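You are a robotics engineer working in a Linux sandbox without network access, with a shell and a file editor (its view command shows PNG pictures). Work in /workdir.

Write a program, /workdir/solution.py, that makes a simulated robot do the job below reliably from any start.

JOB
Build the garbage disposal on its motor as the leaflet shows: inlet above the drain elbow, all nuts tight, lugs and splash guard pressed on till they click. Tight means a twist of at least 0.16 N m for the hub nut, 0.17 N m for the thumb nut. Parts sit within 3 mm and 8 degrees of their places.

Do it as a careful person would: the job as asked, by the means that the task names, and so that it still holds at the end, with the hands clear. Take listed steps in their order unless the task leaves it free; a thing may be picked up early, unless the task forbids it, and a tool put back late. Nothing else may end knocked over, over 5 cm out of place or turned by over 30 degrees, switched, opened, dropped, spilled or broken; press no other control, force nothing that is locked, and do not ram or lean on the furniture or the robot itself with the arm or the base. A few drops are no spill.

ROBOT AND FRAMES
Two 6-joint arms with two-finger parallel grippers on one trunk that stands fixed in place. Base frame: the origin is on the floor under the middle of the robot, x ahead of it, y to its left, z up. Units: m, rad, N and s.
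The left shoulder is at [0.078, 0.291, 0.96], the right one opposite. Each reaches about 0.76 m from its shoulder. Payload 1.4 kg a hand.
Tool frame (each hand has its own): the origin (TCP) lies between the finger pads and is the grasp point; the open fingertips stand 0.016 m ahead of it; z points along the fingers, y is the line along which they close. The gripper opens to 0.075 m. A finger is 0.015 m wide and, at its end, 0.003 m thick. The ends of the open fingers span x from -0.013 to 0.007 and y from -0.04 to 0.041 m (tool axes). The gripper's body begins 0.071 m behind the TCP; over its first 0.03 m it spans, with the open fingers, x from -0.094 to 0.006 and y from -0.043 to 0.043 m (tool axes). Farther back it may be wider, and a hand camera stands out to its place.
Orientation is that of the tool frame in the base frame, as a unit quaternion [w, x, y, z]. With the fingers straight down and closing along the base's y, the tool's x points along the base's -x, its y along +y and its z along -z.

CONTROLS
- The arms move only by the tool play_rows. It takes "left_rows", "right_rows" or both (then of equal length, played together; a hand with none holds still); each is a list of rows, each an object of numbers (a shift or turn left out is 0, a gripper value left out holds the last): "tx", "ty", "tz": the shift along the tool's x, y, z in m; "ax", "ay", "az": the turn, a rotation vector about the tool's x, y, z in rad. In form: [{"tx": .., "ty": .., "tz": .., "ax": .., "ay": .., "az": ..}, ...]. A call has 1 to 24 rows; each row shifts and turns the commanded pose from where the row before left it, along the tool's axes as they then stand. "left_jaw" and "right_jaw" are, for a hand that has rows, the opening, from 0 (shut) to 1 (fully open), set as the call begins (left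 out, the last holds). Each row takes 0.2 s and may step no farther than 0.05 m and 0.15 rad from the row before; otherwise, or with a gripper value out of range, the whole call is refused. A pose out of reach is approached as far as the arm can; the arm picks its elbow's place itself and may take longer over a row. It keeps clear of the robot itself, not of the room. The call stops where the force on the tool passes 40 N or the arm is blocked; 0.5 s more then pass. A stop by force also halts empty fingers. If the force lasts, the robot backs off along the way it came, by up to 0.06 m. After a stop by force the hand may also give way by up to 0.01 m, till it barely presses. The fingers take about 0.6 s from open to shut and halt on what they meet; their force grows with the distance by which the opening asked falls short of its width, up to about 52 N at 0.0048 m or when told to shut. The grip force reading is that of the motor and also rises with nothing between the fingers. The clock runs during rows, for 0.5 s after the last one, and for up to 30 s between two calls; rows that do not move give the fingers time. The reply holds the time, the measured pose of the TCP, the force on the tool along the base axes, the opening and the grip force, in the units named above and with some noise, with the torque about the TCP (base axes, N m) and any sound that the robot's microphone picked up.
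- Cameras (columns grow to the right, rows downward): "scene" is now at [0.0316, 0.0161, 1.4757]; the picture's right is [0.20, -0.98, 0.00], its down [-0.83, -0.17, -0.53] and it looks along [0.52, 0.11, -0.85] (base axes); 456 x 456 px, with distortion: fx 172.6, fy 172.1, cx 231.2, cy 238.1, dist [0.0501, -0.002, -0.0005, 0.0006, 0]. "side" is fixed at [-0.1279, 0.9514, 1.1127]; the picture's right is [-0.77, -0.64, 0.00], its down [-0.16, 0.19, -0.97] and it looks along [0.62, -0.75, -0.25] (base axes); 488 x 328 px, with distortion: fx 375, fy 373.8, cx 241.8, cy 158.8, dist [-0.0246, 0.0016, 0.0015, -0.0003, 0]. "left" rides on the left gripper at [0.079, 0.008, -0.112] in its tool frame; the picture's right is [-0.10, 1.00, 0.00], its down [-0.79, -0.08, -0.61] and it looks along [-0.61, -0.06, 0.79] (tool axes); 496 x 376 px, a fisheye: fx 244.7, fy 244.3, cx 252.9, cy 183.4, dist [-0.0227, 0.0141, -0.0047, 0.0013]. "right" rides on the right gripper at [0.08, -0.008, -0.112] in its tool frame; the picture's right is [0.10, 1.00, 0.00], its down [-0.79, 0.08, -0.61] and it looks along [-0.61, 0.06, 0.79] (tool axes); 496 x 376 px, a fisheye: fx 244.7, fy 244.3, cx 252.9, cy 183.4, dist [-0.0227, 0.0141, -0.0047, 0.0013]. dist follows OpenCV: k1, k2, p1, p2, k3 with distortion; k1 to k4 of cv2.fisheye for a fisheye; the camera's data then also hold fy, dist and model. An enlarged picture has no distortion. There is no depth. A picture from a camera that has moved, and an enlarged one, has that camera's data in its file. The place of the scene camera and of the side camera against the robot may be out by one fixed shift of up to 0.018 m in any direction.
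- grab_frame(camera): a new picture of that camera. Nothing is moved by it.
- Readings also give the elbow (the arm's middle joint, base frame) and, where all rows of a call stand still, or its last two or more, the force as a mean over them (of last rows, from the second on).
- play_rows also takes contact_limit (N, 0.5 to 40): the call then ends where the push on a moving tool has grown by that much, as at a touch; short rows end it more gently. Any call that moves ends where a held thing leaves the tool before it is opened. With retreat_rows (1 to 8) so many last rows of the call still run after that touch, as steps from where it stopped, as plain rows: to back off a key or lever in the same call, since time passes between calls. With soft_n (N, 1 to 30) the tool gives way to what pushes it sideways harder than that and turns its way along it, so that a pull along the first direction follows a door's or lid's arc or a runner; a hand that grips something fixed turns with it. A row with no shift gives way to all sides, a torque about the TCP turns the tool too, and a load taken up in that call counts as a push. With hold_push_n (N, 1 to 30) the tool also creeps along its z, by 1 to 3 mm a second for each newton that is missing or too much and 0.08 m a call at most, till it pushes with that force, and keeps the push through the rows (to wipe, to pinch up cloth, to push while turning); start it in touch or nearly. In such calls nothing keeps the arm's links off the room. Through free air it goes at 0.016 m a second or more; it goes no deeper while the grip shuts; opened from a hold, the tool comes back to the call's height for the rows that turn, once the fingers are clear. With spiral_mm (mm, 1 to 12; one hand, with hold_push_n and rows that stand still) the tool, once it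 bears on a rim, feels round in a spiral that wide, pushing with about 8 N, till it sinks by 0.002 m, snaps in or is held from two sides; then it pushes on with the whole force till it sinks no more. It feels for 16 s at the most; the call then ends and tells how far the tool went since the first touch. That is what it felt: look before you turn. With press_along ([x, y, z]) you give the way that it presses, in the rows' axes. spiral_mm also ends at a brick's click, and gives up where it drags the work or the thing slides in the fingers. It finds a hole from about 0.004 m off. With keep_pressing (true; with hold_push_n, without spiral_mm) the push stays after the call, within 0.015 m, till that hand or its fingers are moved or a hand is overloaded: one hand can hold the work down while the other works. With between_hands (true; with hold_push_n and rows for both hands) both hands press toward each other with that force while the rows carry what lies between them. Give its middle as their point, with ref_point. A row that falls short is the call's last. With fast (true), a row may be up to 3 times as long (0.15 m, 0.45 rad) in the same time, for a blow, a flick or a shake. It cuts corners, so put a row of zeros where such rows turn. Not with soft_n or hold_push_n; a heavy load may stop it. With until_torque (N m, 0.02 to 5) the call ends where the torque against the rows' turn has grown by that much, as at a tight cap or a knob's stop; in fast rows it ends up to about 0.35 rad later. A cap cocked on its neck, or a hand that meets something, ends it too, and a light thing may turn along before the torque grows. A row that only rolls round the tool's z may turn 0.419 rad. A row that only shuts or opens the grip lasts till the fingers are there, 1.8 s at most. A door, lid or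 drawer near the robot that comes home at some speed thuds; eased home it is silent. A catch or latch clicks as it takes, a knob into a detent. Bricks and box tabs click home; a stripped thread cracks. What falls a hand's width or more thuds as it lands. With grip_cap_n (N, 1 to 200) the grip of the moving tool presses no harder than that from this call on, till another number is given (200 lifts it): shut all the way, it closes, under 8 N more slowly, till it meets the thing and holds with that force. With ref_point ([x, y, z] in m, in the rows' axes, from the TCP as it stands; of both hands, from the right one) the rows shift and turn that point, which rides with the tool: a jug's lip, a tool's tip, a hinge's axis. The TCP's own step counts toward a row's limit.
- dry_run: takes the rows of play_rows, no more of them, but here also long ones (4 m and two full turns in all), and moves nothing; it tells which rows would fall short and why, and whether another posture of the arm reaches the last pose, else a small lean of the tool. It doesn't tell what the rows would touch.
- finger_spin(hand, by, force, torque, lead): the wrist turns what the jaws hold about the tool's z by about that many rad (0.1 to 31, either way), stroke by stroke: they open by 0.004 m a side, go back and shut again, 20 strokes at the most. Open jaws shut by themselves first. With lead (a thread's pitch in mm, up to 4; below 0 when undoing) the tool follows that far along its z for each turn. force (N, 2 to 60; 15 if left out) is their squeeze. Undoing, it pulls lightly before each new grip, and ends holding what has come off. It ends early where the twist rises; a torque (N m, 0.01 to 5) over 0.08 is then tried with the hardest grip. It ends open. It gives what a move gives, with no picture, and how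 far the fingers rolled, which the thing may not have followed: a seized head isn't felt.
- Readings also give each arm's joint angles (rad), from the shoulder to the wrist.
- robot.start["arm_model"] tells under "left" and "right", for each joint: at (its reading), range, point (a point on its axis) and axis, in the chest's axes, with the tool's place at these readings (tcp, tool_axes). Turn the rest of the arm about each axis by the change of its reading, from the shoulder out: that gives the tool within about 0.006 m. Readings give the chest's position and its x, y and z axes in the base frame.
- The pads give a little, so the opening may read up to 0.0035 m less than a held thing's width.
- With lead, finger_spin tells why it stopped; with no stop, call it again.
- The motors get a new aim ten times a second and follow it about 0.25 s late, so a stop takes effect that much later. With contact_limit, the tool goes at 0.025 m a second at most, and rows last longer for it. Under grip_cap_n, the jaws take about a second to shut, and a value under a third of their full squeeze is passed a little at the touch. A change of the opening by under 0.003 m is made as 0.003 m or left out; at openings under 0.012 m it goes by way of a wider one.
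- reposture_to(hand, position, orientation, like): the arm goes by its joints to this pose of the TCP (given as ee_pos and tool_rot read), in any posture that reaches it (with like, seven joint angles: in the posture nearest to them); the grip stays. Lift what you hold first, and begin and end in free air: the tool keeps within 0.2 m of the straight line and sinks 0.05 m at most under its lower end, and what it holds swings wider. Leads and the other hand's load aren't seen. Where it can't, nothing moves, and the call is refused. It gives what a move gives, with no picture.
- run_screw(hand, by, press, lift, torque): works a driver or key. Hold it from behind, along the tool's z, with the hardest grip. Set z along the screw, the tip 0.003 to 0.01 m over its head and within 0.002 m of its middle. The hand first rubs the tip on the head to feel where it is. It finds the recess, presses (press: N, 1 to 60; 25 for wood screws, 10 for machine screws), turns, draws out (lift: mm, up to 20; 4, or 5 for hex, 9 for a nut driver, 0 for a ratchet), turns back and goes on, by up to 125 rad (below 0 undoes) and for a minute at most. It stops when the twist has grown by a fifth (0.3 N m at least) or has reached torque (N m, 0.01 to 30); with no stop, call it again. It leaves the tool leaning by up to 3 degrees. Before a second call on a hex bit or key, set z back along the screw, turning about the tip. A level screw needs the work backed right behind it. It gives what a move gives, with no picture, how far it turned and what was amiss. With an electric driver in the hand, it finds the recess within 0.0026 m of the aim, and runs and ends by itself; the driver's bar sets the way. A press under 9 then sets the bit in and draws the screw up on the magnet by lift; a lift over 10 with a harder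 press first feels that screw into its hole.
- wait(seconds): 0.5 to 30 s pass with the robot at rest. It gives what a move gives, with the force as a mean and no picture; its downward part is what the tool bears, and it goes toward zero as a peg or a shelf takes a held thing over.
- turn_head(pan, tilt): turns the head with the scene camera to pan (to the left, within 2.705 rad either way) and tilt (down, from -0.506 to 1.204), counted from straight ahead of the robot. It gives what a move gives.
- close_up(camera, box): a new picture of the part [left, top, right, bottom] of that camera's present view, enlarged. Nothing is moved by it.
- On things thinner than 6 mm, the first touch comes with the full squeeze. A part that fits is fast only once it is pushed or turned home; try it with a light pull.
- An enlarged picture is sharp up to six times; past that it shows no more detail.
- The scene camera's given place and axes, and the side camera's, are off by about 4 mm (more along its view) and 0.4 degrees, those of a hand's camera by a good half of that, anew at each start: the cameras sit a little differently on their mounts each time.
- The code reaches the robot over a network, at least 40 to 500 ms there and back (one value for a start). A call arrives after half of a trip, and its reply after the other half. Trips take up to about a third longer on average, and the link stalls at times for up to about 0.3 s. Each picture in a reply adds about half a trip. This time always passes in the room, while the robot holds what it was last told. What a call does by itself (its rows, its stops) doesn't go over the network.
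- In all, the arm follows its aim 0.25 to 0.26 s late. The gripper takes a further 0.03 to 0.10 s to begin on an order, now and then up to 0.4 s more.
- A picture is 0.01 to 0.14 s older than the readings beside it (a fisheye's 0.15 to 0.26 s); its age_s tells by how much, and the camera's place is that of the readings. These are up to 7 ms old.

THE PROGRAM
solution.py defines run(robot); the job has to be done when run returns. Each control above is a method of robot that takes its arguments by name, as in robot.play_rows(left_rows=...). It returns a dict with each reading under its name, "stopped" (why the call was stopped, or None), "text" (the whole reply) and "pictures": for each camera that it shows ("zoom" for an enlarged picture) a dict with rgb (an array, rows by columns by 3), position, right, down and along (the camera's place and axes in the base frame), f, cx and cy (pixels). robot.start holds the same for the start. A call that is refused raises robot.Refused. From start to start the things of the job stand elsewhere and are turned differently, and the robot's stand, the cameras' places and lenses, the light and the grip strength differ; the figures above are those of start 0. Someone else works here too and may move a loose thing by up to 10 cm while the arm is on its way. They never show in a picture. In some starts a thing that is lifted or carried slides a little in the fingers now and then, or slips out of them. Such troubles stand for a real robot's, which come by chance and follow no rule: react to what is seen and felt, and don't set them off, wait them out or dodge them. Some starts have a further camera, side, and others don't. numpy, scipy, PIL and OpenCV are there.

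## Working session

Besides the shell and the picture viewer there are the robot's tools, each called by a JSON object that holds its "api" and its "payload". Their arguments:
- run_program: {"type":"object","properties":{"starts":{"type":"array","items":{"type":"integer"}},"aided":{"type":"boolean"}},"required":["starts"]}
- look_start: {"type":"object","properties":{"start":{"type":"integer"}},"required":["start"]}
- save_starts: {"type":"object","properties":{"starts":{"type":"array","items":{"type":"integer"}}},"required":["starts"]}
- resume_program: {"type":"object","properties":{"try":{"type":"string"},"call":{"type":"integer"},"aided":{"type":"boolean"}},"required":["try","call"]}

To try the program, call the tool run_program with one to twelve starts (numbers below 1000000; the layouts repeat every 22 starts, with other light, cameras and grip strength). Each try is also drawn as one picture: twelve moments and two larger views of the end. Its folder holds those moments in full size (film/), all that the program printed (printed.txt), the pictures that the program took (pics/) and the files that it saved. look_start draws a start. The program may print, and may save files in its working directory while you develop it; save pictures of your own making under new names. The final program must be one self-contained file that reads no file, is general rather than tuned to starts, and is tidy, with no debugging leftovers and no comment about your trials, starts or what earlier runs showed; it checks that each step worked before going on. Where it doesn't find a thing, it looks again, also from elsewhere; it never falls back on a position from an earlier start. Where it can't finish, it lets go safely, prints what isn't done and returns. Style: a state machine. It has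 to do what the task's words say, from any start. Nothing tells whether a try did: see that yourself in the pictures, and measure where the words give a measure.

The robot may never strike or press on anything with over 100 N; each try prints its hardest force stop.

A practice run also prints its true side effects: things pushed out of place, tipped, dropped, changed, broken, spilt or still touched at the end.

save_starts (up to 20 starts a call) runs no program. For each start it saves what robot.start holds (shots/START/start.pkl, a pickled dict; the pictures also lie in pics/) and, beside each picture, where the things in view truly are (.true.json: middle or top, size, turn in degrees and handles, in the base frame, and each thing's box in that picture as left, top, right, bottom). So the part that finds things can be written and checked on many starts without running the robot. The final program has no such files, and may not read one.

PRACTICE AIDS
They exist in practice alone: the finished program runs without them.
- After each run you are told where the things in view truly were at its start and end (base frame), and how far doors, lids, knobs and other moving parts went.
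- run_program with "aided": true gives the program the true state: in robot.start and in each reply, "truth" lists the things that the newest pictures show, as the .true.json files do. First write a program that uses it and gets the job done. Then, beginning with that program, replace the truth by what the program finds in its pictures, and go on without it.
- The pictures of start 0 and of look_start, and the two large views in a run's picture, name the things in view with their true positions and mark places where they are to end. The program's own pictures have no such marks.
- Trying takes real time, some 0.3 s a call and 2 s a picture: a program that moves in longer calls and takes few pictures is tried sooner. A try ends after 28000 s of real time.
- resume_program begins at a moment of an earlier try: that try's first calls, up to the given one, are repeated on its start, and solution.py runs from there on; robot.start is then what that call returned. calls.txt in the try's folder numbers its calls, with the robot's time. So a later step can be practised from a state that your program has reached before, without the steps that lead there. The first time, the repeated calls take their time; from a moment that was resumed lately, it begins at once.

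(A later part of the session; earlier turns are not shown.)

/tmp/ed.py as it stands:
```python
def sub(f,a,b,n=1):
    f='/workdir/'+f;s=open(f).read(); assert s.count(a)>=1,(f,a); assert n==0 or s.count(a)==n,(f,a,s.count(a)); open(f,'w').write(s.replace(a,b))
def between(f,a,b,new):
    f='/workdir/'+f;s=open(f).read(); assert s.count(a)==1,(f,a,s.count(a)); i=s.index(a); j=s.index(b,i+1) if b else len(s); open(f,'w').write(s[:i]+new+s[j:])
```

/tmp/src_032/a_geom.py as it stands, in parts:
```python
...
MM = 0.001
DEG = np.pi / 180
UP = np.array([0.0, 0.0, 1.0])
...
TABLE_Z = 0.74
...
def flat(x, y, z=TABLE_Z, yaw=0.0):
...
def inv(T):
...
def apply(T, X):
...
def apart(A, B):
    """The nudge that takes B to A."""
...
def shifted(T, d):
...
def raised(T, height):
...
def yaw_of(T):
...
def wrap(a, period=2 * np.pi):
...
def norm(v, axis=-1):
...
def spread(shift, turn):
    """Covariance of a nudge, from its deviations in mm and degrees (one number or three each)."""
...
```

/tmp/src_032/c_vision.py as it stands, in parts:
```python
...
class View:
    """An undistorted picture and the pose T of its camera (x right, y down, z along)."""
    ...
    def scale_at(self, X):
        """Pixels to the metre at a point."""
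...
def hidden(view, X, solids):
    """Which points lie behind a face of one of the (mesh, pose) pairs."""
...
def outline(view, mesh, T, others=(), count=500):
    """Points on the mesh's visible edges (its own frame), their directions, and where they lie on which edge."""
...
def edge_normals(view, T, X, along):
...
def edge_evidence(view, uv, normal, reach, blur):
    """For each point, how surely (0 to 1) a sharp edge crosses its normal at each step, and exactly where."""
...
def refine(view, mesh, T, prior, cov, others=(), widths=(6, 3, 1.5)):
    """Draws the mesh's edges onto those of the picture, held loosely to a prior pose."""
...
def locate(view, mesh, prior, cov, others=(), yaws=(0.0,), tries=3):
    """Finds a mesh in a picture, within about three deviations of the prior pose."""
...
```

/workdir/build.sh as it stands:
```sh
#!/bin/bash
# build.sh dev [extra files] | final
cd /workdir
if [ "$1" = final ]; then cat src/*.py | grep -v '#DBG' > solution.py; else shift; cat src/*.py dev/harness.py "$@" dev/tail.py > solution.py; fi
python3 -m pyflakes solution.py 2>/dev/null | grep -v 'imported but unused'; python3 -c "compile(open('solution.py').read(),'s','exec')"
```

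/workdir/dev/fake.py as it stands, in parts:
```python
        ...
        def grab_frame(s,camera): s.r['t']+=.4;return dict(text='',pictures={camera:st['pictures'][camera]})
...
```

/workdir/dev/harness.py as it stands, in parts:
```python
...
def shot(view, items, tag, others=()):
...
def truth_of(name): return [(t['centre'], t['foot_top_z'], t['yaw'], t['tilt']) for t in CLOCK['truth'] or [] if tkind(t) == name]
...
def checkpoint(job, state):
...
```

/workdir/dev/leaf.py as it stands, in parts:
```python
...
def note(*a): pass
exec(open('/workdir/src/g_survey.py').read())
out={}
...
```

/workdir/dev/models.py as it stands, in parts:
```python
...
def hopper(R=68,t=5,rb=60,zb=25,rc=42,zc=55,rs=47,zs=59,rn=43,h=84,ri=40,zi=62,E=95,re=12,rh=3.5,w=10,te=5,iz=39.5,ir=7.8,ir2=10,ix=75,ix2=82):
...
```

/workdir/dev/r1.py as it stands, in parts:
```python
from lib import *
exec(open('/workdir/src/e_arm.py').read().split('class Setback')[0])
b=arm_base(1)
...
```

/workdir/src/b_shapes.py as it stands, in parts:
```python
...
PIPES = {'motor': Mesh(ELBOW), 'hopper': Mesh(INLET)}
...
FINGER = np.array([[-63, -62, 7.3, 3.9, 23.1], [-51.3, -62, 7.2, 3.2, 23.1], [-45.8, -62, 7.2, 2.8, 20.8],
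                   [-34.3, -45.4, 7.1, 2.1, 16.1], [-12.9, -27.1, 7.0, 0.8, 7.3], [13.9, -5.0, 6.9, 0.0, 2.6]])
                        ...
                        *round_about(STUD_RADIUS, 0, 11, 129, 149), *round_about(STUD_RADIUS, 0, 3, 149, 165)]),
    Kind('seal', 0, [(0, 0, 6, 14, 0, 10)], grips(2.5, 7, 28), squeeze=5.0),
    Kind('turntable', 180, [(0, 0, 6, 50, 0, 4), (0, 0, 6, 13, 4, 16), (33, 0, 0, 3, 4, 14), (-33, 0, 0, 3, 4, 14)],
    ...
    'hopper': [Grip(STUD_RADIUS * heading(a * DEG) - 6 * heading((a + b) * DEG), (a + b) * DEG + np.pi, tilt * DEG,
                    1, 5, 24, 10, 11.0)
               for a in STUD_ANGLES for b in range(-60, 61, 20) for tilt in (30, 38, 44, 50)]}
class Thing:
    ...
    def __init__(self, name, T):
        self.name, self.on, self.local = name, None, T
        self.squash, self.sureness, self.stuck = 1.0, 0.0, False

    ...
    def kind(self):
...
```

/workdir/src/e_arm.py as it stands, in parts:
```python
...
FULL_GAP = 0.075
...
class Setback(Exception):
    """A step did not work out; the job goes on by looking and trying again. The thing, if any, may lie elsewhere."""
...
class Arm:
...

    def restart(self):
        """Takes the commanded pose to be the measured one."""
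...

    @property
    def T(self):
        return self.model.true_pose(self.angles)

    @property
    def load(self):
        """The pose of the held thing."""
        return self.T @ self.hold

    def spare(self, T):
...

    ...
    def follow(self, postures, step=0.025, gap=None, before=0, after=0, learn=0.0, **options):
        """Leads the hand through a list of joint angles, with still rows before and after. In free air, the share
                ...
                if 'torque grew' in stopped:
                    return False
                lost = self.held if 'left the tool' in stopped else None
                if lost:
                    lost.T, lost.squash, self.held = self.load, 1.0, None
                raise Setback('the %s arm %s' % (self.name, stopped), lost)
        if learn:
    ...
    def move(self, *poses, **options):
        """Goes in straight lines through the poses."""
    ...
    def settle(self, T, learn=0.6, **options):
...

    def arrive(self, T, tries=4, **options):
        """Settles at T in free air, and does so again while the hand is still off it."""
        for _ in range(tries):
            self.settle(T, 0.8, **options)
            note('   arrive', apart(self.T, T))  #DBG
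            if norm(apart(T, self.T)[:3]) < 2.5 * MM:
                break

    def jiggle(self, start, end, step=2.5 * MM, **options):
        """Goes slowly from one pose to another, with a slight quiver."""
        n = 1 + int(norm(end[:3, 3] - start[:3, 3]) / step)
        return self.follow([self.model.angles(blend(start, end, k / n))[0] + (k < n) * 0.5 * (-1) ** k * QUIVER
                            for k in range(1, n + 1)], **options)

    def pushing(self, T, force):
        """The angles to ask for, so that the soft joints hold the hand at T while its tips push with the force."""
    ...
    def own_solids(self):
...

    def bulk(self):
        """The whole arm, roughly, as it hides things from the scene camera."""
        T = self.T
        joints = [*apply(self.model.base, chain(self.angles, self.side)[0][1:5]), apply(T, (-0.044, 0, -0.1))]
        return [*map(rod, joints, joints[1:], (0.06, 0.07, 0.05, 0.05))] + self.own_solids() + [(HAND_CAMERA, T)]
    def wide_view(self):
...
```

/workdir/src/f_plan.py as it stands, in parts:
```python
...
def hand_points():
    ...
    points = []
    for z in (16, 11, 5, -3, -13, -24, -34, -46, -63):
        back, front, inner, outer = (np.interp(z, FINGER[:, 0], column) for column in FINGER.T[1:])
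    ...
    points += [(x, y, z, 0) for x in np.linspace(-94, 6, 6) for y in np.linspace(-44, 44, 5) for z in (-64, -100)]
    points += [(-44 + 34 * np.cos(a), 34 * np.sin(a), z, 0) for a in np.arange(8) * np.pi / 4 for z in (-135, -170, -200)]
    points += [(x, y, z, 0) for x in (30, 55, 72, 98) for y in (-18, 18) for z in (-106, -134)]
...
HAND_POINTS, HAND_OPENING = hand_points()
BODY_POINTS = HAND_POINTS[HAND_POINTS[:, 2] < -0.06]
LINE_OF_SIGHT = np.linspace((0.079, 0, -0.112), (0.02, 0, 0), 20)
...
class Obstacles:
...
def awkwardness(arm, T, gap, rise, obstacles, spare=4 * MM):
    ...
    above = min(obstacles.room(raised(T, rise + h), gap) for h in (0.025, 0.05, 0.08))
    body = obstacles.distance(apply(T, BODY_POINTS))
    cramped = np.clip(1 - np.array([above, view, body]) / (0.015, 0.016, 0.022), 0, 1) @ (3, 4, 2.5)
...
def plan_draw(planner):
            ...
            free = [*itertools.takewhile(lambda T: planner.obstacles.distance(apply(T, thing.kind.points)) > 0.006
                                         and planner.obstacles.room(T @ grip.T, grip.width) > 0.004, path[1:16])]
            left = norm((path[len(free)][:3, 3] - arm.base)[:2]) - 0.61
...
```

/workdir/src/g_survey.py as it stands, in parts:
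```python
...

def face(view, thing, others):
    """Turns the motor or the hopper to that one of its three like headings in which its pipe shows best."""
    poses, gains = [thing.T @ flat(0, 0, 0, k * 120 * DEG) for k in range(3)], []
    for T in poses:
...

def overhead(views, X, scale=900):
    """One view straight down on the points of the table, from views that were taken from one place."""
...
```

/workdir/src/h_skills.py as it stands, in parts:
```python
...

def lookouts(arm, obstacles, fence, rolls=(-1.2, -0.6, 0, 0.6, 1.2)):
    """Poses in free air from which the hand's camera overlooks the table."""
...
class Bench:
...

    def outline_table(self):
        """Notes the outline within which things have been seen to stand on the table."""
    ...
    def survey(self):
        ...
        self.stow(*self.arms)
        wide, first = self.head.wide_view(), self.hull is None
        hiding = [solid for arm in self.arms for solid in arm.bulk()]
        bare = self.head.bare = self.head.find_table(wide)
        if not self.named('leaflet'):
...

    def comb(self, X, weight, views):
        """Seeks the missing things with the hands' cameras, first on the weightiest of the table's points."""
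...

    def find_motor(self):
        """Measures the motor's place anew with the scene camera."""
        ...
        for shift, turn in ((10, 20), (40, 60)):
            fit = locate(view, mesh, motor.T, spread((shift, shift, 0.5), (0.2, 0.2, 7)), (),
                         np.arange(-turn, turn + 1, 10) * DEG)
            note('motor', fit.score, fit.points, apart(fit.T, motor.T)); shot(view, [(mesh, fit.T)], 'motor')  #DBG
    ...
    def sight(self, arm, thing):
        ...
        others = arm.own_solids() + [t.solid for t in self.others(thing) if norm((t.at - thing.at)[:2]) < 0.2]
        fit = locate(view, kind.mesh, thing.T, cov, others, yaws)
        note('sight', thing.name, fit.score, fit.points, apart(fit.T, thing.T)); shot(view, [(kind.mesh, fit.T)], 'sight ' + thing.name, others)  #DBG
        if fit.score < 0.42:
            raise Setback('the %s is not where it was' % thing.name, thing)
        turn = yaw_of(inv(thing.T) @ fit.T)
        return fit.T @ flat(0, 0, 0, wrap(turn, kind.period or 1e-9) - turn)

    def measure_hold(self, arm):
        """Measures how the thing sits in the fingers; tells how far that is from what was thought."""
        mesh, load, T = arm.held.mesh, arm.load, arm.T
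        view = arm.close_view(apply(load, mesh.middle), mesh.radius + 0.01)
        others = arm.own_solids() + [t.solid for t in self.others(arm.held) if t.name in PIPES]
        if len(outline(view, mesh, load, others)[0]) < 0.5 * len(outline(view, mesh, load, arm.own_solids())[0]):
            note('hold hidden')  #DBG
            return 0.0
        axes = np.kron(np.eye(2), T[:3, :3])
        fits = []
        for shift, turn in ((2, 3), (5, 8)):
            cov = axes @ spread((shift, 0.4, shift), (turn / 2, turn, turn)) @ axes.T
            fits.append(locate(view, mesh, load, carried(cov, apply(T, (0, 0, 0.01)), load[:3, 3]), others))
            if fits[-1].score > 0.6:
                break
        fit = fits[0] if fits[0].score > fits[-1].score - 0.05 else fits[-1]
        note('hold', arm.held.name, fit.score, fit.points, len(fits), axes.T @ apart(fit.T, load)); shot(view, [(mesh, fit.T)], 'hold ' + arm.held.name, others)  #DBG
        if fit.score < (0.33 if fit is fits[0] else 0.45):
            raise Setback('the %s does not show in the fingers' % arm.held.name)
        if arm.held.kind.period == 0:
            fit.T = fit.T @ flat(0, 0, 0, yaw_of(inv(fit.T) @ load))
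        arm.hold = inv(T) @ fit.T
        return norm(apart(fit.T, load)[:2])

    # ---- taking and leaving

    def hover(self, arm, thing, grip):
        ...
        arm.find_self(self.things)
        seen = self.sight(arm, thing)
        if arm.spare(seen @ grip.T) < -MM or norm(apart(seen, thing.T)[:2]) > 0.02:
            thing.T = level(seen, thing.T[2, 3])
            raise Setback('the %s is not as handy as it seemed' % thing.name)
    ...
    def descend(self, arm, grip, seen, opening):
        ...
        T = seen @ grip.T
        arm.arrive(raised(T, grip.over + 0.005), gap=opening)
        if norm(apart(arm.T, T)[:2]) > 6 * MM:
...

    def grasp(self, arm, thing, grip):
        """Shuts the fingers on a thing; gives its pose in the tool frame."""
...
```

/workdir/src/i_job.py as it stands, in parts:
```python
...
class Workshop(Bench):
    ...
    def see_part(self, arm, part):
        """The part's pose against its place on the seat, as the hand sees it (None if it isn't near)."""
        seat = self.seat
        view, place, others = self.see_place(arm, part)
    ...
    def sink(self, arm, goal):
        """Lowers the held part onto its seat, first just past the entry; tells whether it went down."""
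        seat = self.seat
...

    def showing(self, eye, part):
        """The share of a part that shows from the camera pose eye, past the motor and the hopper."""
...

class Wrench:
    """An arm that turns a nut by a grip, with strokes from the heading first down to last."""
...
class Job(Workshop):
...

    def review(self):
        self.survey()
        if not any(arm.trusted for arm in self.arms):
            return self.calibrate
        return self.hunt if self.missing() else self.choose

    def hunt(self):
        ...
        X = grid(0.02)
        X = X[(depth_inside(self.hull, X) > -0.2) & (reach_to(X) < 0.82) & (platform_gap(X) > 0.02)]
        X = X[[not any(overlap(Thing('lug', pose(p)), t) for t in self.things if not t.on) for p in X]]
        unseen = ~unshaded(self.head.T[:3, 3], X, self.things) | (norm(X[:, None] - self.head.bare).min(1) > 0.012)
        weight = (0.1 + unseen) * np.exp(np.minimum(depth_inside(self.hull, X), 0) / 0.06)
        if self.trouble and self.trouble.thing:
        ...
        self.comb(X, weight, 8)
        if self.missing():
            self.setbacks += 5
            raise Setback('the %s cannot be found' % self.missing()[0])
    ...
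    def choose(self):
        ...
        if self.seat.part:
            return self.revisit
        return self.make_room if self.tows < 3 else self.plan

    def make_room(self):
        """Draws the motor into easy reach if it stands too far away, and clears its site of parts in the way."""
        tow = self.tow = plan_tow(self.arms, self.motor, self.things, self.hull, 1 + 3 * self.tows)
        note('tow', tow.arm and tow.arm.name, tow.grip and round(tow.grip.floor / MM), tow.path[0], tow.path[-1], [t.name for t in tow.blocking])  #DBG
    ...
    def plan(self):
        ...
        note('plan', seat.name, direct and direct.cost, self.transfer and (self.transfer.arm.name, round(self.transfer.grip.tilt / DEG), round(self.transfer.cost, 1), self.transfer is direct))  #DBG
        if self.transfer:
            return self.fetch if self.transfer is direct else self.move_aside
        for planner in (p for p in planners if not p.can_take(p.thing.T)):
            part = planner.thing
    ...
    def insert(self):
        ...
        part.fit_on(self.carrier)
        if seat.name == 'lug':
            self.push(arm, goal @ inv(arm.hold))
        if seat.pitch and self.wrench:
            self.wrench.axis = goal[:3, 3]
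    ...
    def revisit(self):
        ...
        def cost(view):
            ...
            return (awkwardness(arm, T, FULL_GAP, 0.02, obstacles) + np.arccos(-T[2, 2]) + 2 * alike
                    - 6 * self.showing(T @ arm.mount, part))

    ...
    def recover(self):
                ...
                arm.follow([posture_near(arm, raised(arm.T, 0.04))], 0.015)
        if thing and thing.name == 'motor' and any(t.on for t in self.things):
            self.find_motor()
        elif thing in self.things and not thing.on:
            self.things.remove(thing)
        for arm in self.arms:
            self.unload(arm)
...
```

```bash
cd /workdir; cat > /tmp/e1.py <<'EOF'
exec(open('/tmp/ed.py').read())
# the fingers' bases flare out
between('src/f_plan.py', "    for z in (16, 11, 5,", "    points += [(-44 + 34", '''    for z in (16, 11, 5, -3, -13, -24, -34, -46, -55, -66):
        back, front, inner, outer = (np.interp(z, FINGER[:, 0], column) for column in FINGER.T[1:])
        back -= np.interp(z, (-55, -46, -34), (33, 8, 0))
        for x in np.linspace(back, front, 2 + int((front - back) / 9)):
            points += [(x, s * y, z, s) for s in (1, -1) for y in (inner, outer)]
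    points += [(x, y, z, 0) for x in np.linspace(-94, 6, 6) for y in np.linspace(-44, 44, 5) for z in (-70, -100)]
''')
sub('src/f_plan.py', "BODY_POINTS = HAND_POINTS[HAND_POINTS[:, 2] < -0.06]", "BODY = HAND_POINTS[:, 2] < -0.05")
sub('src/f_plan.py', "obstacles.distance(apply(T, BODY_POINTS))", "obstacles.distance(apply(T, (HAND_POINTS + gap * HAND_OPENING)[BODY]))")
# arrive / descend
between('src/e_arm.py', "    def arrive(self", "    def jiggle(", '''    def arrive(self, T, tries=4, **options):
        """Settles at T, and does so again while the hand is still off it. False if something holds the hand up."""
        before = np.full(3, np.inf)
        for _ in range(tries):
            self.settle(T, 0.8, **options)
            note('   arrive', apart(self.T, T))  #DBG
            miss = apart(self.T, T)[:3]
            if norm(miss) < 2.5 * MM:
                break
            if miss[2] > 4 * MM and norm(miss - before) < 0.4 * norm(miss):
                return False
            before = miss
        return True

''')
between('src/h_skills.py', "        arm.arrive(raised(T, grip.over + 0.005), gap=opening)", "    def grasp(", '''        free = arm.arrive(raised(T, grip.over + 0.005), gap=opening)
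        if free:
            arm.settle(T, 0.5)
            miss = apart(arm.T, T)[:3]
            note('at grasp', apart(arm.T, T))  #DBG
            free = norm(miss) < 10 * MM and (norm(miss) < 3 * MM and miss[2] < 1.8 * MM or arm.arrive(T, 2))
        if not free:
            arm.restart()
            raise Setback('something is in the way of the %s hand' % arm.name)

''')
sub('src/b_shapes.py', "1, 5, 24, 10, 11.0)", "-1, 5, 24, 12, 11.0)")
sub('src/f_plan.py', "planner.obstacles.room(T @ grip.T, grip.width) > 0.004", "planner.obstacles.room(T @ grip.T, grip.width) > 0.0025")
# seal
sub('src/b_shapes.py', "squeeze=5.0)", "squeeze=3.5)")
between('src/i_job.py', '''        """Lowers the held part onto its seat''', "        seat = self.seat", '''        """Lowers the held part onto its seat, first just past the entry; tells whether it went down. A seal that is
        squashed by the grip may stop on the shaft's shoulder; it goes on once it is let go."""
''')
sub('src/i_job.py', '''            else:
                return False
        return True

    def push(''', '''            else:
                return seat.name == 'seal' and arm.load[2, 3] - goal[2, 3] < seat.entry - 0.008
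        return True

    def push(''')
sub('src/i_job.py', '''        if seat.name == 'lug':
            self.push(arm, goal @ inv(arm.hold))
''', '''        if seat.name == 'seal':
            arm.move(raised(goal, arm.load[2, 3] - goal[2, 3] - 0.004) @ inv(arm.hold))
        if seat.name == 'lug':
            self.push(arm, goal @ inv(arm.hold))
''')
# headings
sub('src/b_shapes.py', "self.squash, self.sureness, self.stuck = 1.0, 0.0, False", "self.squash, self.headings, self.eyes, self.stuck = 1.0, np.zeros(3), [], False")
sub('src/b_shapes.py', '''    @property
    def loose(self):''', '''    @property
    def doubtful(self):
        """Whether it needs another look to tell where the pipe of the motor or the hopper is."""
        return self.name in PIPES and self.headings[0] - self.headings[1:].max() < 30 and len(self.eyes) < 4

    @property
    def loose(self):''')
between('src/g_survey.py', "def face(view", "def overhead(", '''def face(view, thing, T, others, weight=1.0):
    """Adds what a view of the motor or the hopper at T tells of its three like headings, by how well its pipe shows
    in each. Turns the thing to the likeliest one, and gives T turned likewise."""
    steps = [flat(0, 0, 0, k * 120 * DEG) for k in range(3)]
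    for k, S in enumerate(T @ step for step in steps):
        X, along = outline(view, PIPES[thing.name], S, [(thing.kind.mesh, S), *others], 2000)[:2]
        if len(X):
            evidence, place = edge_evidence(view, *edge_normals(view, S, X, along), 5, 1.0)
            gain = ((evidence * np.exp(-0.5 * (place / 2) ** 2)).max(1) - 0.4).sum()
            thing.headings[k] += weight * gain / view.scale_at(thing.at) / MM
    note('face', thing.name, *thing.headings)  #DBG
    k = np.argmax(thing.headings)
    thing.T, thing.headings = thing.T @ steps[k], np.roll(thing.headings, -k)
    return T @ steps[k]


''')
sub('src/g_survey.py', '''                    face(view, thing, others)
                    fit = refine(view, kind.mesh, thing.T, thing.T, cov, others, (3, 2, 1.5))
''', '''                    T = face(view, thing, fit.T, others, 0.5)
                    fit = refine(view, kind.mesh, T, T, cov, others, (3, 2, 1.5))
''')
between('src/h_skills.py', "        fit = locate(view, kind.mesh, thing.T, cov, others, yaws)", "    def measure_hold(", '''        fit = locate(view, kind.mesh, thing.T, cov, others, yaws)
        if fit.score < 0.6 and kind.period > 1.1:
            turned_fit = locate(view, kind.mesh, thing.T, cov, others, np.array([-24, -12, 12, 24]) * DEG)
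            fit = turned_fit if turned_fit.score > fit.score + 0.05 else fit
        note('sight', thing.name, fit.score, fit.points, apart(fit.T, thing.T)); shot(view, [(kind.mesh, fit.T)], 'sight ' + thing.name, others)  #DBG
        if fit.score < 0.42:
            raise Setback('the %s is not where it was' % thing.name, thing)
        if thing.name in PIPES:
            return face(view, thing, fit.T, others)
        turn = yaw_of(inv(thing.T) @ fit.T)
        return fit.T @ flat(0, 0, 0, wrap(turn, kind.period or 1e-9) - turn)

    def look_for_pipe(self, thing):
        """Looks at the motor or the hopper from a new place, where its pipe should show in the likely headings."""
        pipe, obstacles = PIPES[thing.name].quads[::5, 0], Obstacles(self.things)
        poses = [thing.T @ flat(0, 0, 0, k * 120 * DEG) for k in np.argsort(-thing.headings)]

        def worth(post):
            eye = post[1] @ post[0].mount
            shares = [showing(eye, apply(T, pipe), [(thing.kind.mesh, T)]) for T in poses]
            novelty = min([0.15, *(norm(eye[:3, 3] - earlier) for earlier in thing.eyes)])
            return np.dot(shares, (2, 2, 1)) + 8 * novelty - 2 * norm(eye[:3, 3] - thing.at)

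        posts = [(arm, T) for arm in self.arms if arm.trusted for T in lookouts(arm, obstacles, self.fence)
                 if in_sight(T @ arm.mount, thing.at + 0.05 * UP)]
        arm, T = max(posts, key=worth) if posts else (self.arms[0], self.arms[0].T)
        thing.eyes.append((T @ arm.mount)[:3, 3])
        if posts:
            self.reach(arm, T, FULL_GAP)
            arm.find_self(self.things)
            self.sight(arm, thing)

''')
sub('src/h_skills.py', '''def lookouts(arm,''', '''def showing(eye, X, solids):
    """The share of the points that show past the solids from the camera pose eye."""
    return 1 - hidden(View(np.zeros((1, 1, 3)), eye, 300.0, 0, 0), X, solids).mean()


def lookouts(arm,''')
between('src/i_job.py', "    def showing(self, eye, part):", "class Wrench", '''    def shown(self, eye, part):
        """The share of a part that shows from the camera pose eye, past the motor and the hopper."""
        return showing(eye, apply(part.T, part.kind.points), [t.solid for t in self.others(part) if t.name in PIPES])


''')
sub('src/i_job.py', "self.showing(", "self.shown(", 2)
sub('src/h_skills.py', '''        seen = self.sight(arm, thing)
        if arm.spare(seen @ grip.T) < -MM or norm(apart(seen, thing.T)[:2]) > 0.02:
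''', '''        thought = thing.T
        seen = self.sight(arm, thing)
        off = apart(seen, thought)
        if arm.spare(seen @ grip.T) < -MM or norm(off[:2]) > 0.02 or abs(off[5]) > 0.6:
''')
sub('src/i_job.py', '''            return self.revisit
        return self.make_room if self.tows < 3 else self.plan
''', '''            return self.revisit
        if self.motor.doubtful:
            self.look_for_pipe(self.motor)
            return self.choose
        return self.make_room if self.tows < 3 else self.plan
''')
sub('src/i_job.py', '''        if self.transfer:
            return self.fetch if self.transfer is direct else self.move_aside
''', '''        if self.transfer and self.transfer is direct and direct.thing.doubtful:
            self.look_for_pipe(direct.thing)
            return self.plan
        if self.transfer:
            return self.fetch if self.transfer is direct else self.move_aside
''')
# the motor is measured anew after each setback
sub('src/i_job.py', '''        if thing and thing.name == 'motor' and any(t.on for t in self.things):
            self.find_motor()
        elif thing in self.things and not thing.on:
            self.things.remove(thing)
''', '''        if thing in self.things and not thing.on and not any(t.on is thing for t in self.things):
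            self.things.remove(thing)
''')
sub('src/i_job.py', '''    def review(self):
        self.survey()
''', '''    def review(self):
        if self.named('motor'):
            self.find_motor()
        self.survey()
''')
# comb
between('src/h_skills.py', "    def comb(self, X, weight, views):", "    def find_motor(", '''    def comb(self, X, odds):
        """Seeks the missing things with the hands' cameras, first on the likeliest of the table's points."""
        obstacles = Obstacles(self.things)
        posts = [(arm, T, in_sight(T @ arm.mount, X) & unshaded((T @ arm.mount)[:3, 3], X, self.things))
                 for arm in self.arms if arm.trusted and not arm.held for T in lookouts(arm, obstacles, self.fence)]
        for _ in range(14 if posts else 0):
            weight = odds * np.exp(np.minimum(depth_inside(self.hull, X), 0) / 0.06)
            arm, T, seen = max(posts, key=lambda post: weight[post[2]].sum())
            most = weight[seen].sum()
            if not self.missing() or most < 0.5:
                break
            self.reach(arm, T, FULL_GAP)
            arm.find_self(self.things)
            while self.missing() and weight[seen].sum() > 0.15 * most:
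                near = norm(X[seen, None] - X) < 0.1
                middle = X[seen][np.argmax(near @ (weight * seen))]
                region = seen & (norm(X - middle) < 0.1)
                view = arm.close_view(middle, 0.17)
                table = table_colour(view, X[norm(X - middle) < 0.17])
                self.things += search(view, self.missing(), X[region], self.things, table, arm.own_solids(), 0.03)
                note('comb', arm.name, middle, weight[region].sum(), self.missing()); shot(view, [t.solid for t in self.things], 'comb')  #DBG
                weight, odds = weight * ~region, odds * ~region
            self.outline_table()

''')
between('src/i_job.py', "        weight = (0.1 + unseen)", "        if self.missing():\n            self.setbacks += 5", '''        odds = 0.1 + unseen
        if self.trouble and self.trouble.thing:
            odds += 2 * np.exp(-(norm((X - self.trouble.thing.at)[:, :2]) / 0.1) ** 2)
        self.comb(X, odds)
''')
sub('src/i_job.py', "depth_inside(self.hull, X) > -0.2)", "depth_inside(self.hull, X) > -0.28)")
EOF
python3 /tmp/e1.py && ./build.sh dev; grep -n sureness src/*.py dev/fake.py; sed -n 1,200p dev/fake.py | grep -n "def \|Thing(" | head -40
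```

```text
5:def one(s):
14:        def __init__(s): s.start=st;s.r=dict(st);s.r['stopped']=None
15:        def play_rows(s,**k):
28:        def grab_frame(s,camera): s.r['t']+=.4;return dict(text='',pictures={camera:st['pictures'][camera]})
29:        def close_up(s,camera,box): s.r['t']+=.4;return dict(text='',pictures={'zoom':st['pictures'][camera]})
32:    def grasp(b,arm,thing,grip): S['w']=grip.width-.001;return _g(b,arm,thing,grip)
33:    def push(b,arm,T): arm.clicked=b.seat.name!='lug' or arm.give(T,-26*G['UP'],False)<.097 or not arm.held;G['note']('most','%s%.0f'%(b.seat.name[0]+'h'*bool(arm.held),20*.097/arm.give(T,-20*G['UP'],False)))
35:    def see_part(b,arm,part): return G['flat'](0,0,0,G['yaw_of'](_sp(b,arm,part)))
37:    def survey(b):
42:                if k in G['COUNTS']: b.things.append(Thing(k,G['tpose'](t)))
44:            if L: b.things.append(Thing('leaflet',G['flat'](*L)))
46:                print(s,'not in truth:',n);b.outline_table();t=Thing(n,np.eye(4));t.T=G['flat'](*G['free_spots'](t,b.things,b.hull,b.arms)[0]);b.things.append(t)
47:            S['first']=[Thing(t.name,t.T) for t in b.things]
```

```bash
cd /workdir; cat > /tmp/e1.py <<'EOF'
exec(open('/tmp/ed.py').read())
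sub('src/i_job.py', '''        if self.named('motor'):
            self.find_motor()
        self.survey()
''', '''        if self.named('motor'):
            with contextlib.suppress(Setback):
                self.find_motor()
        self.survey()
''')
sub('src/h_skills.py', '''spread((shift, shift, 0.5), (0.2, 0.2, 7)), (),
''', '''spread((shift, shift, 0.5), (0.2, 0.2, 7)), self.bulk(),
''')
sub('src/h_skills.py', '''        wide, first = self.head.wide_view(), self.hull is None
        hiding = [solid for arm in self.arms for solid in arm.bulk()]
''', '''        wide, hiding, first = self.head.wide_view(), self.bulk(), self.hull is None
''')
sub('src/h_skills.py', '''    def outline_table(self):''', '''    def bulk(self):
        return [solid for arm in self.arms for solid in arm.bulk()]

    def outline_table(self):''')
EOF
python3 /tmp/e1.py; cat > dev/x_drop.py <<'EOF'
def hook(job, state):
    job.start(); job.calibrate()
    rng = np.random.default_rng(int(os.getcwd().split('start')[-1]))
    robot = job.head.robot
    for name in ('motor', 'hopper'):
        t = job.named(name)[0]; note('headings', name, *t.headings); job.look_for_pipe(t); note('truth', truth_of(name), t.T)
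    for thing in [t for n in ('thumb nut', 'lug', 'hub nut', 'seal', 'stopper') for t in job.named(n)]:
        tr = job.planner(thing).best(thing.T, turns(thing.T, thing.kind.period))
        if not tr: continue
        arm = tr.arm
        try:
            job.pick(arm, thing, tr.grip)
            away = job.motor.at - thing.at; away *= min(0.12, norm(away) - 0.15) / norm(away)
            T = shifted(arm.T, away * 0.3 + rng.uniform(0.0, 0.13) * UP)
            arm.move(T)
            h = arm.load[2, 3] - TABLE_Z; at = arm.load[:3, 3]
            arm.held = None
            arm.follow([posture_near(arm, shifted(T, away * 0.7 + 0.08 * UP))], 0.03, gap=tr.grip.width + 0.006, after=3)
            job.things.remove(thing)
            job.stow(arm)
            robot.grab_frame(camera='scene')
            c = min(truth_of(thing.name), key=lambda c: norm(np.array(c[0][:2]) - at[:2]), default=None)
            note('DROP', thing.name, 'h %.0f' % (h * 1e3), c and (np.array(c[0]) - at)[:2], str(c))
        except Setback as s:
            note('SB', s); arm.held = None
    checkpoint(job, job.review)
    raise SystemExit
EOF
./build.sh dev dev/x_drop.py
```

```text
(no output)
```

{"api": "run_program", "payload": {"starts": [0,4,10,13], "aided": true}}

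```text
start 0: the program ran to its end; ended at 276 s after 139 calls; force stops 0; side effects: none; picture: runs/041_start0/film.png
truly, at the start (base frame, m): disposal motor middle [0.571, 0.063, 0.823], turned -5.0 degrees; shaft seal middle [0.74, 0.196, 0.745], turned 79.0 degrees; turntable middle [0.643, -0.13, 0.748], turned -94.0 degrees; grind ring middle [0.398, 0.31, 0.756], turned -93.0 degrees; chamber gasket middle [0.389, 0.532, 0.744], turned 9.0 degrees; disposal hopper middle [0.709, 0.459, 0.782], turned 102.0 degrees; mounting ring middle [0.637, -0.305, 0.748], turned -105.0 degrees; disposal stopper middle [0.488, -0.331, 0.755], turned -65.0 degrees; swivel lug middle [0.409, 0.194, 0.745], turned -138.0 degrees; swivel lug middle [0.337, -0.058, 0.745], turned -13.0 degrees; hub nut middle [0.348, -0.183, 0.746], turned 44.0 degrees; thumb nut middle [0.362, -0.013, 0.754], turned -172.0 degrees; thumb nut middle [0.386, 0.093, 0.754], turned -165.0 degrees; thumb nut middle [0.359, 0.041, 0.754], turned 58.0 degrees; splash guard middle [0.485, -0.174, 0.75], turned 101.0 degrees
truly, at the end (base frame, m): disposal motor middle [0.571, 0.063, 0.823], turned -5.0 degrees; shaft seal middle [0.721, 0.183, 0.745], turned 79.0 degrees; turntable middle [0.643, -0.13, 0.748], turned -94.0 degrees; grind ring middle [0.398, 0.31, 0.756], turned -93.0 degrees; chamber gasket middle [0.389, 0.532, 0.744], turned 9.0 degrees; disposal hopper middle [0.709, 0.459, 0.782], turned 102.0 degrees; mounting ring middle [0.637, -0.305, 0.748], turned -105.0 degrees; disposal stopper middle [0.497, -0.298, 0.755], turned -64.0 degrees; swivel lug middle [0.416, 0.187, 0.745], turned -137.0 degrees; swivel lug middle [0.364, -0.043,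 0.745], turned -13.0 degrees; hub nut middle [0.369, -0.157, 0.746], turned 44.0 degrees; thumb nut middle [0.373, -0.001, 0.754], turned -172.0 degrees; thumb nut middle [0.39, 0.095, 0.754], turned -165.0 degrees; thumb nut middle [0.372, 0.045, 0.754], turned 58.0 degrees; splash guard middle [0.485, -0.174, 0.75], turned 101.0 degrees

start 4: the program ran to its end; ended at 252 s after 131 calls; force stops 0; side effects: none; picture: runs/041_start4/film.png
truly, at the start (base frame, m): disposal motor middle [0.588, 0.06, 0.823], turned -94.0 degrees; shaft seal middle [0.311, 0.293, 0.745], turned -173.0 degrees; turntable middle [0.612, -0.219, 0.748], turned -51.0 degrees; grind ring middle [0.326, 0.153, 0.756], turned 147.0 degrees; chamber gasket middle [0.393, 0.398, 0.744], turned 91.0 degrees; disposal hopper middle [0.683, 0.34, 0.782], turned 170.0 degrees; mounting ring middle [0.589, -0.469, 0.748], turned -17.0 degrees; disposal stopper middle [0.451, -0.16, 0.755], turned -44.0 degrees; swivel lug middle [0.428, 0.051, 0.745], turned -93.0 degrees; swivel lug middle [0.433, -0.26, 0.745], turned 89.0 degrees; hub nut middle [0.368, -0.007, 0.746], turned -146.0 degrees; thumb nut middle [0.33, -0.107, 0.754], turned -112.0 degrees; thumb nut middle [0.427, -0.01, 0.754], turned 21.0 degrees; thumb nut middle [0.306, -0.014, 0.754], turned 147.0 degrees; splash guard middle [0.432, -0.373, 0.75], turned -168.0 degrees
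truly, at the end (base frame, m): disposal motor middle [0.588, 0.06, 0.823], turned -94.0 degrees; shaft seal middle [0.354, 0.244, 0.745], turned -35.0 degrees; turntable middle [0.612, -0.219, 0.748], turned -51.0 degrees; grind ring middle [0.326, 0.153, 0.756], turned 147.0 degrees; chamber gasket middle [0.393, 0.398, 0.744], turned 91.0 degrees; disposal hopper middle [0.683, 0.34, 0.782], turned 170.0 degrees; mounting ring middle [0.589, -0.469, 0.748], turned -17.0 degrees; disposal stopper middle [0.45, -0.123, 0.755], turned -45.0 degrees; swivel lug middle [0.425, 0.048, 0.745], turned -94.0 degrees; swivel lug middle [0.448, -0.226, 0.745], turned 91.0 degrees; hub nut middle [0.386, -0.002, 0.746], turned -145.0 degrees; thumb nut middle [0.392, -0.042, 0.752], turned -177.0 degrees; thumb nut middle [0.428, -0.007, 0.754], turned 21.0 degrees; thumb nut middle [0.332, -0.01, 0.754], turned 146.0 degrees; splash guard middle [0.432, -0.373, 0.75], turned -168.0 degrees

start 10: the program ran to its end; ended at 221 s after 143 calls; force stops 0; side effects: none; picture: runs/041_start10/film.png
truly, at the start (base frame, m): disposal motor middle [0.535, 0.086, 0.823], turned -90.0 degrees; shaft seal middle [0.368, 0.124, 0.745], turned -88.0 degrees; turntable middle [0.616, -0.119, 0.748], turned -43.0 degrees; grind ring middle [0.397, 0.302, 0.756], turned -90.0 degrees; chamber gasket middle [0.434, 0.593, 0.744], turned 105.0 degrees; disposal hopper middle [0.621, 0.374, 0.782], turned 69.0 degrees; mounting ring middle [0.624, -0.293, 0.748], turned -34.0 degrees; disposal stopper middle [0.491, -0.151, 0.755], turned -89.0 degrees; swivel lug middle [0.379, 0.438, 0.745], turned 166.0 degrees; swivel lug middle [0.334, 0.078,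 0.745], turned -48.0 degrees; hub nut middle [0.384, 0.071, 0.746], turned -41.0 degrees; thumb nut middle [0.312, -0.1, 0.754], turned -131.0 degrees; thumb nut middle [0.403, -0.058, 0.754], turned 37.0 degrees; thumb nut middle [0.328, -0.305, 0.754], turned -28.0 degrees; splash guard middle [0.443, -0.312, 0.75], turned -80.0 degrees
truly, at the end (base frame, m): disposal motor middle [0.535, 0.086, 0.823], turned -90.0 degrees; shaft seal middle [0.363, 0.135, 0.753], turned -153.0 degrees; turntable middle [0.616, -0.119, 0.748], turned -43.0 degrees; grind ring middle [0.397, 0.302, 0.756], turned -90.0 degrees; chamber gasket middle [0.434, 0.593, 0.744], turned 105.0 degrees; disposal hopper middle [0.621, 0.374, 0.782], turned 69.0 degrees; mounting ring middle [0.624, -0.293, 0.748], turned -34.0 degrees; disposal stopper middle [0.494, -0.12, 0.755], turned -89.0 degrees; swivel lug middle [0.391, 0.404, 0.745], turned 166.0 degrees; swivel lug middle [0.345, 0.082, 0.745], turned -48.0 degrees; hub nut middle [0.376, 0.078, 0.746], turned -41.0 degrees; thumb nut middle [0.339, -0.076, 0.754], turned -131.0 degrees; thumb nut middle [0.412, -0.05, 0.754], turned 37.0 degrees; thumb nut middle [0.375, -0.272, 0.754], turned 157.0 degrees; splash guard middle [0.444, -0.312, 0.75], turned -80.0 degrees

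start 13: the program ran to its end; ended at 257 s after 130 calls; force stops 0; side effects: none; picture: runs/041_start13/film.png
truly, at the start (base frame, m): disposal motor middle [0.617, 0.095, 0.823], turned 170.0 degrees; shaft seal middle [0.384, 0.105, 0.745], turned 172.0 degrees; turntable middle [0.629, -0.089, 0.748], turned 93.0 degrees; grind ring middle [0.387, 0.257, 0.756], turned -75.0 degrees; chamber gasket middle [0.364, 0.475, 0.744], turned -5.0 degrees; disposal hopper middle [0.601, 0.382, 0.782], turned -149.0 degrees; mounting ring middle [0.608, -0.375, 0.748], turned 33.0 degrees; disposal stopper middle [0.499, -0.115, 0.755], turned -113.0 degrees; swivel lug middle [0.327, 0.079, 0.745], turned 71.0 degrees; swivel lug middle [0.417, 0.041, 0.745], turned -59.0 degrees; hub nut middle [0.443, 0.094, 0.746], turned 72.0 degrees; thumb nut middle [0.334, -0.022, 0.754], turned -171.0 degrees; thumb nut middle [0.416, -0.194, 0.754], turned -134.0 degrees; thumb nut middle [0.356, 0.031, 0.754], turned -93.0 degrees; splash guard middle [0.427, -0.336, 0.75], turned 84.0 degrees
truly, at the end (base frame, m): disposal motor middle [0.617, 0.095, 0.823], turned 170.0 degrees; shaft seal middle [0.408, 0.105, 0.745], turned 173.0 degrees; turntable middle [0.629, -0.089, 0.748], turned 93.0 degrees; grind ring middle [0.387, 0.257, 0.756], turned -75.0 degrees; chamber gasket middle [0.364, 0.475, 0.744], turned -5.0 degrees; disposal hopper middle [0.601, 0.382, 0.782], turned -149.0 degrees; mounting ring middle [0.608, -0.375, 0.748], turned 33.0 degrees; disposal stopper middle [0.515, -0.09, 0.755], turned -113.0 degrees; swivel lug middle [0.358, 0.08, 0.745], turned 74.0 degrees; swivel lug middle [0.433, 0.045, 0.745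], turned -58.0 degrees; hub nut middle [0.452, 0.09, 0.746], turned 72.0 degrees; thumb nut middle [0.365, -0.008, 0.754], turned -170.0 degrees; thumb nut middle [0.438, -0.165, 0.754], turned -134.0 degrees; thumb nut middle [0.311, 0.053, 0.754], turned -93.0 degrees; splash guard middle [0.427, -0.336, 0.75], turned 84.0 degrees
```

```bash
cd /workdir; grep -h -e DROP -e ' SB' -e headings -e ' truth' runs/041_*/log.txt | cut -c1-170; grep -h -A3 "headings" runs/041_*/log.txt | grep -e face -e sight; grep -h -B1 "hold seal" runs/041_*/log.txt
```

```text
32 57 headings motor 8.64 -22.1 -10.7
35 62 truth [([0.571, 0.063, 0.823], [0.74, 0.905], -5.0, 0)] (563.2 68.3 740.0 y-6 l0.0)
35 62 headings hopper 19.2 -9.54 -13.9
39 72 truth [([0.709, 0.459, 0.782], [0.74, 0.824], 102.0, 0)] (712.9 475.3 740.0 y102 l0.0)
53 103 DROP thumb nut h 109 [-3.7 -4.4] ([0.373, -0.001, 0.754], [0.74, 0.768], -172.0, 0)
65 127 DROP thumb nut h 60 [-3.2 -4.4] ([0.372, 0.045, 0.754], [0.74, 0.768], 58.0, 0)
77 153 DROP thumb nut h 40 [-4.3 -7.0] ([0.39, 0.095, 0.754], [0.74, 0.768], -165.0, 0)
89 176 DROP lug h 35 [-2.6 -3.7] ([0.364, -0.043, 0.745], [0.74, 0.751], -13.0, 0)
101 201 DROP lug h 135 [-4.3 -6.6] ([0.416, 0.187, 0.745], [0.74, 0.751], -137.0, 0)
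113 222 DROP hub nut h 151 [-1.9 -6.1] ([0.369, -0.157, 0.746], [0.74, 0.753], 44.0, 0)
127 254 DROP seal h 103 [-8.3 -6.7] ([0.721, 0.183, 0.745], [0.74, 0.75], 79.0, 0)
139 275 DROP stopper h 117 [3.5 -6.9] ([0.497, -0.298, 0.755], [0.74, 0.77], -64.0, 0)
38 48 headings motor 34.7 -6.75 -9.85
43 59 truth [([0.535, 0.086, 0.823], [0.74, 0.905], -90.0, 0)] (534.5 102.2 740.0 y-91 l0.0)
43 59 headings hopper 11.3 -5.33 -14.8
46 64 truth [([0.621, 0.374, 0.782], [0.74, 0.824], 69.0, 0)] (625.6 390.2 740.0 y69 l0.0)
59 88 DROP thumb nut h 153 [2.7 -6.5] ([0.412, -0.05, 0.754], [0.74, 0.768], 37.0, 0)
71 104 DROP thumb nut h 57 [33.2 -4.8] ([0.375, -0.272, 0.754], [0.74, 0.768], 157.0, 180)
83 123 DROP thumb nut h 136 [2.2 -6.7] ([0.339, -0.076, 0.754], [0.74, 0.768], -131.0, 0)
95 143 DROP lug h 51 [1.9 -8.2] ([0.345, 0.082, 0.745], [0.74, 0.751], -48.0, 0)
107 161 DROP lug h 97 [0.6 -6.3] ([0.391, 0.404, 0.745], [0.74, 0.751], 166.0, 0)
119 181 DROP hub nut h 45 [-2.0 -1.1] ([0.376, 0.078, 0.746], [0.74, 0.753], -41.0, 0)
131 203 DROP seal h 121 [-2.9 3.8] ([0.363, 0.135, 0.753], [0.735, 0.771], -153.0, 90)
143 221 DROP stopper h 136 [2.0 -2.7] ([0.494, -0.12, 0.755], [0.74, 0.77], -89.0, 0)
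30 51 headings motor 33.3 -16.6 -9.23
35 63 truth [([0.617, 0.095, 0.823], [0.74, 0.905], 170.0, 0)] (632.2 99.3 740.0 y170 l0.0)
35 63 headings hopper 16.9 -12.3 -13
39 72 truth [([0.601, 0.382, 0.782], [0.74, 0.824], -149.0, 0)] (596.4 382.9 740.0 y-149 l0.0)
52 99 DROP thumb nut h 143 [-5.3 -4.7] ([0.365, -0.008, 0.754], [0.74, 0.768], -170.0, 0)
55 105 SB the thumb nut is not where it was
68 133 DROP thumb nut h 142 [-4.6 -6.5] ([0.438, -0.165, 0.754], [0.74, 0.768], -134.0, 0)
80 156 DROP lug h 138 [-5.8 -6.1] ([0.36, 0.08, 0.745], [0.74, 0.751], 71.0, 0)
92 180 DROP lug h 64 [-6.9 -5.8] ([0.433, 0.045, 0.745], [0.74, 0.751], -58.0, 0)
106 207 DROP hub nut h 42 [-5.7 -6.9] ([0.452, 0.09, 0.746], [0.74, 0.753], 72.0, 0)
118 233 DROP seal h 153 [-0.8 -9.6] ([0.408, 0.105, 0.745], [0.74, 0.75], 173.0, 0)
130 256 DROP stopper h 111 [-3.9 -3.5] ([0.515, -0.09, 0.755], [0.74, 0.77], -113.0, 0)
27 48 headings motor 35.9 -6.43 -11
32 59 truth [([0.588, 0.06, 0.823], [0.74, 0.905], -94.0, 0)] (583.8 76.5 740.0 y-94 l0.0)
32 59 headings hopper 14.5 -11.9 -3.68
35 63 truth [([0.683, 0.34, 0.782], [0.74, 0.824], 170.0, 0)] (665.5 347.9 740.0 y170 l0.0)
47 89 DROP thumb nut h 148 [6.1 -7.2] ([0.337, -0.005, 0.754], [0.74, 0.768], 147.0, 0)
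62 119 DROP thumb nut h 94 [4.1 -6.3] ([0.428, -0.007, 0.754], [0.74, 0.768], 21.0, 0)
65 124 SB the thumb nut is not where it was
77 147 DROP lug h 156 [3.5 -4.7] ([0.425, 0.048, 0.745], [0.74, 0.751], -94.0, 0)
89 169 DROP lug h 44 [7.0 -1.1] ([0.448, -0.226, 0.745], [0.74, 0.751], 91.0, 0)
105 201 DROP hub nut h 106 [4.0 -4.9] ([0.386, -0.002, 0.746], [0.74, 0.753], -145.0, 0)
117 224 DROP seal h 80 [21.3 -31.5] ([0.354, 0.244, 0.745], [0.74, 0.75], -35.0, 180)
131 251 DROP stopper h 138 [-10.3 2.1] ([0.45, -0.123, 0.755], [0.74, 0.77], -45.0, 0)
35 62 sight motor 0.811 494 [-0.3 1.9 -0.1 | 0.0 0.0 -0.1]
39 72 sight hopper 0.765 469 [0.9 1.3 1.5 | 0.4 -0.2 0.4]
46 64 sight hopper 0.716 399 [-0.6 1.3 0.5 | -0.1 -0.1 0.5]
39 72 sight hopper 0.732 461 [-0.5 1.4 1.0 | 0.3 -0.3 0.4]
35 63 sight hopper 0.685 430 [1.1 -0.2 0.9 | -0.1 -0.1 0.4]
120 240 gap 0.0255 [1.4 -1.6 2.5 | 0.0 -0.1 -0.0]
122 242 hold seal 0.742 621 1 [-3.5 -0.1 0.7 | 2.6 -0.4 1.6]
--
125 194 gap 0.0243 [-0.0 -0.8 0.5 | -0.2 0.2 0.1]
127 195 hold seal 0.556 620 2 [2.5 0.3 -3.7 | -0.0 1.5 -1.3]
--
112 222 gap 0.0242 [-0.8 0.4 -0.7 | 0.1 0.0 0.1]
114 223 hold seal 0.482 609 2 [2.1 0.2 -3.5 | 0.4 1.2 -1.2]
--
111 214 gap 0.0262 [-0.1 -0.8 0.6 | 0.1 -0.1 -0.1]
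113 216 hold seal 0.668 678 1 [-1.2 0.0 1.3 | -0.7 -0.3 0.2]
```

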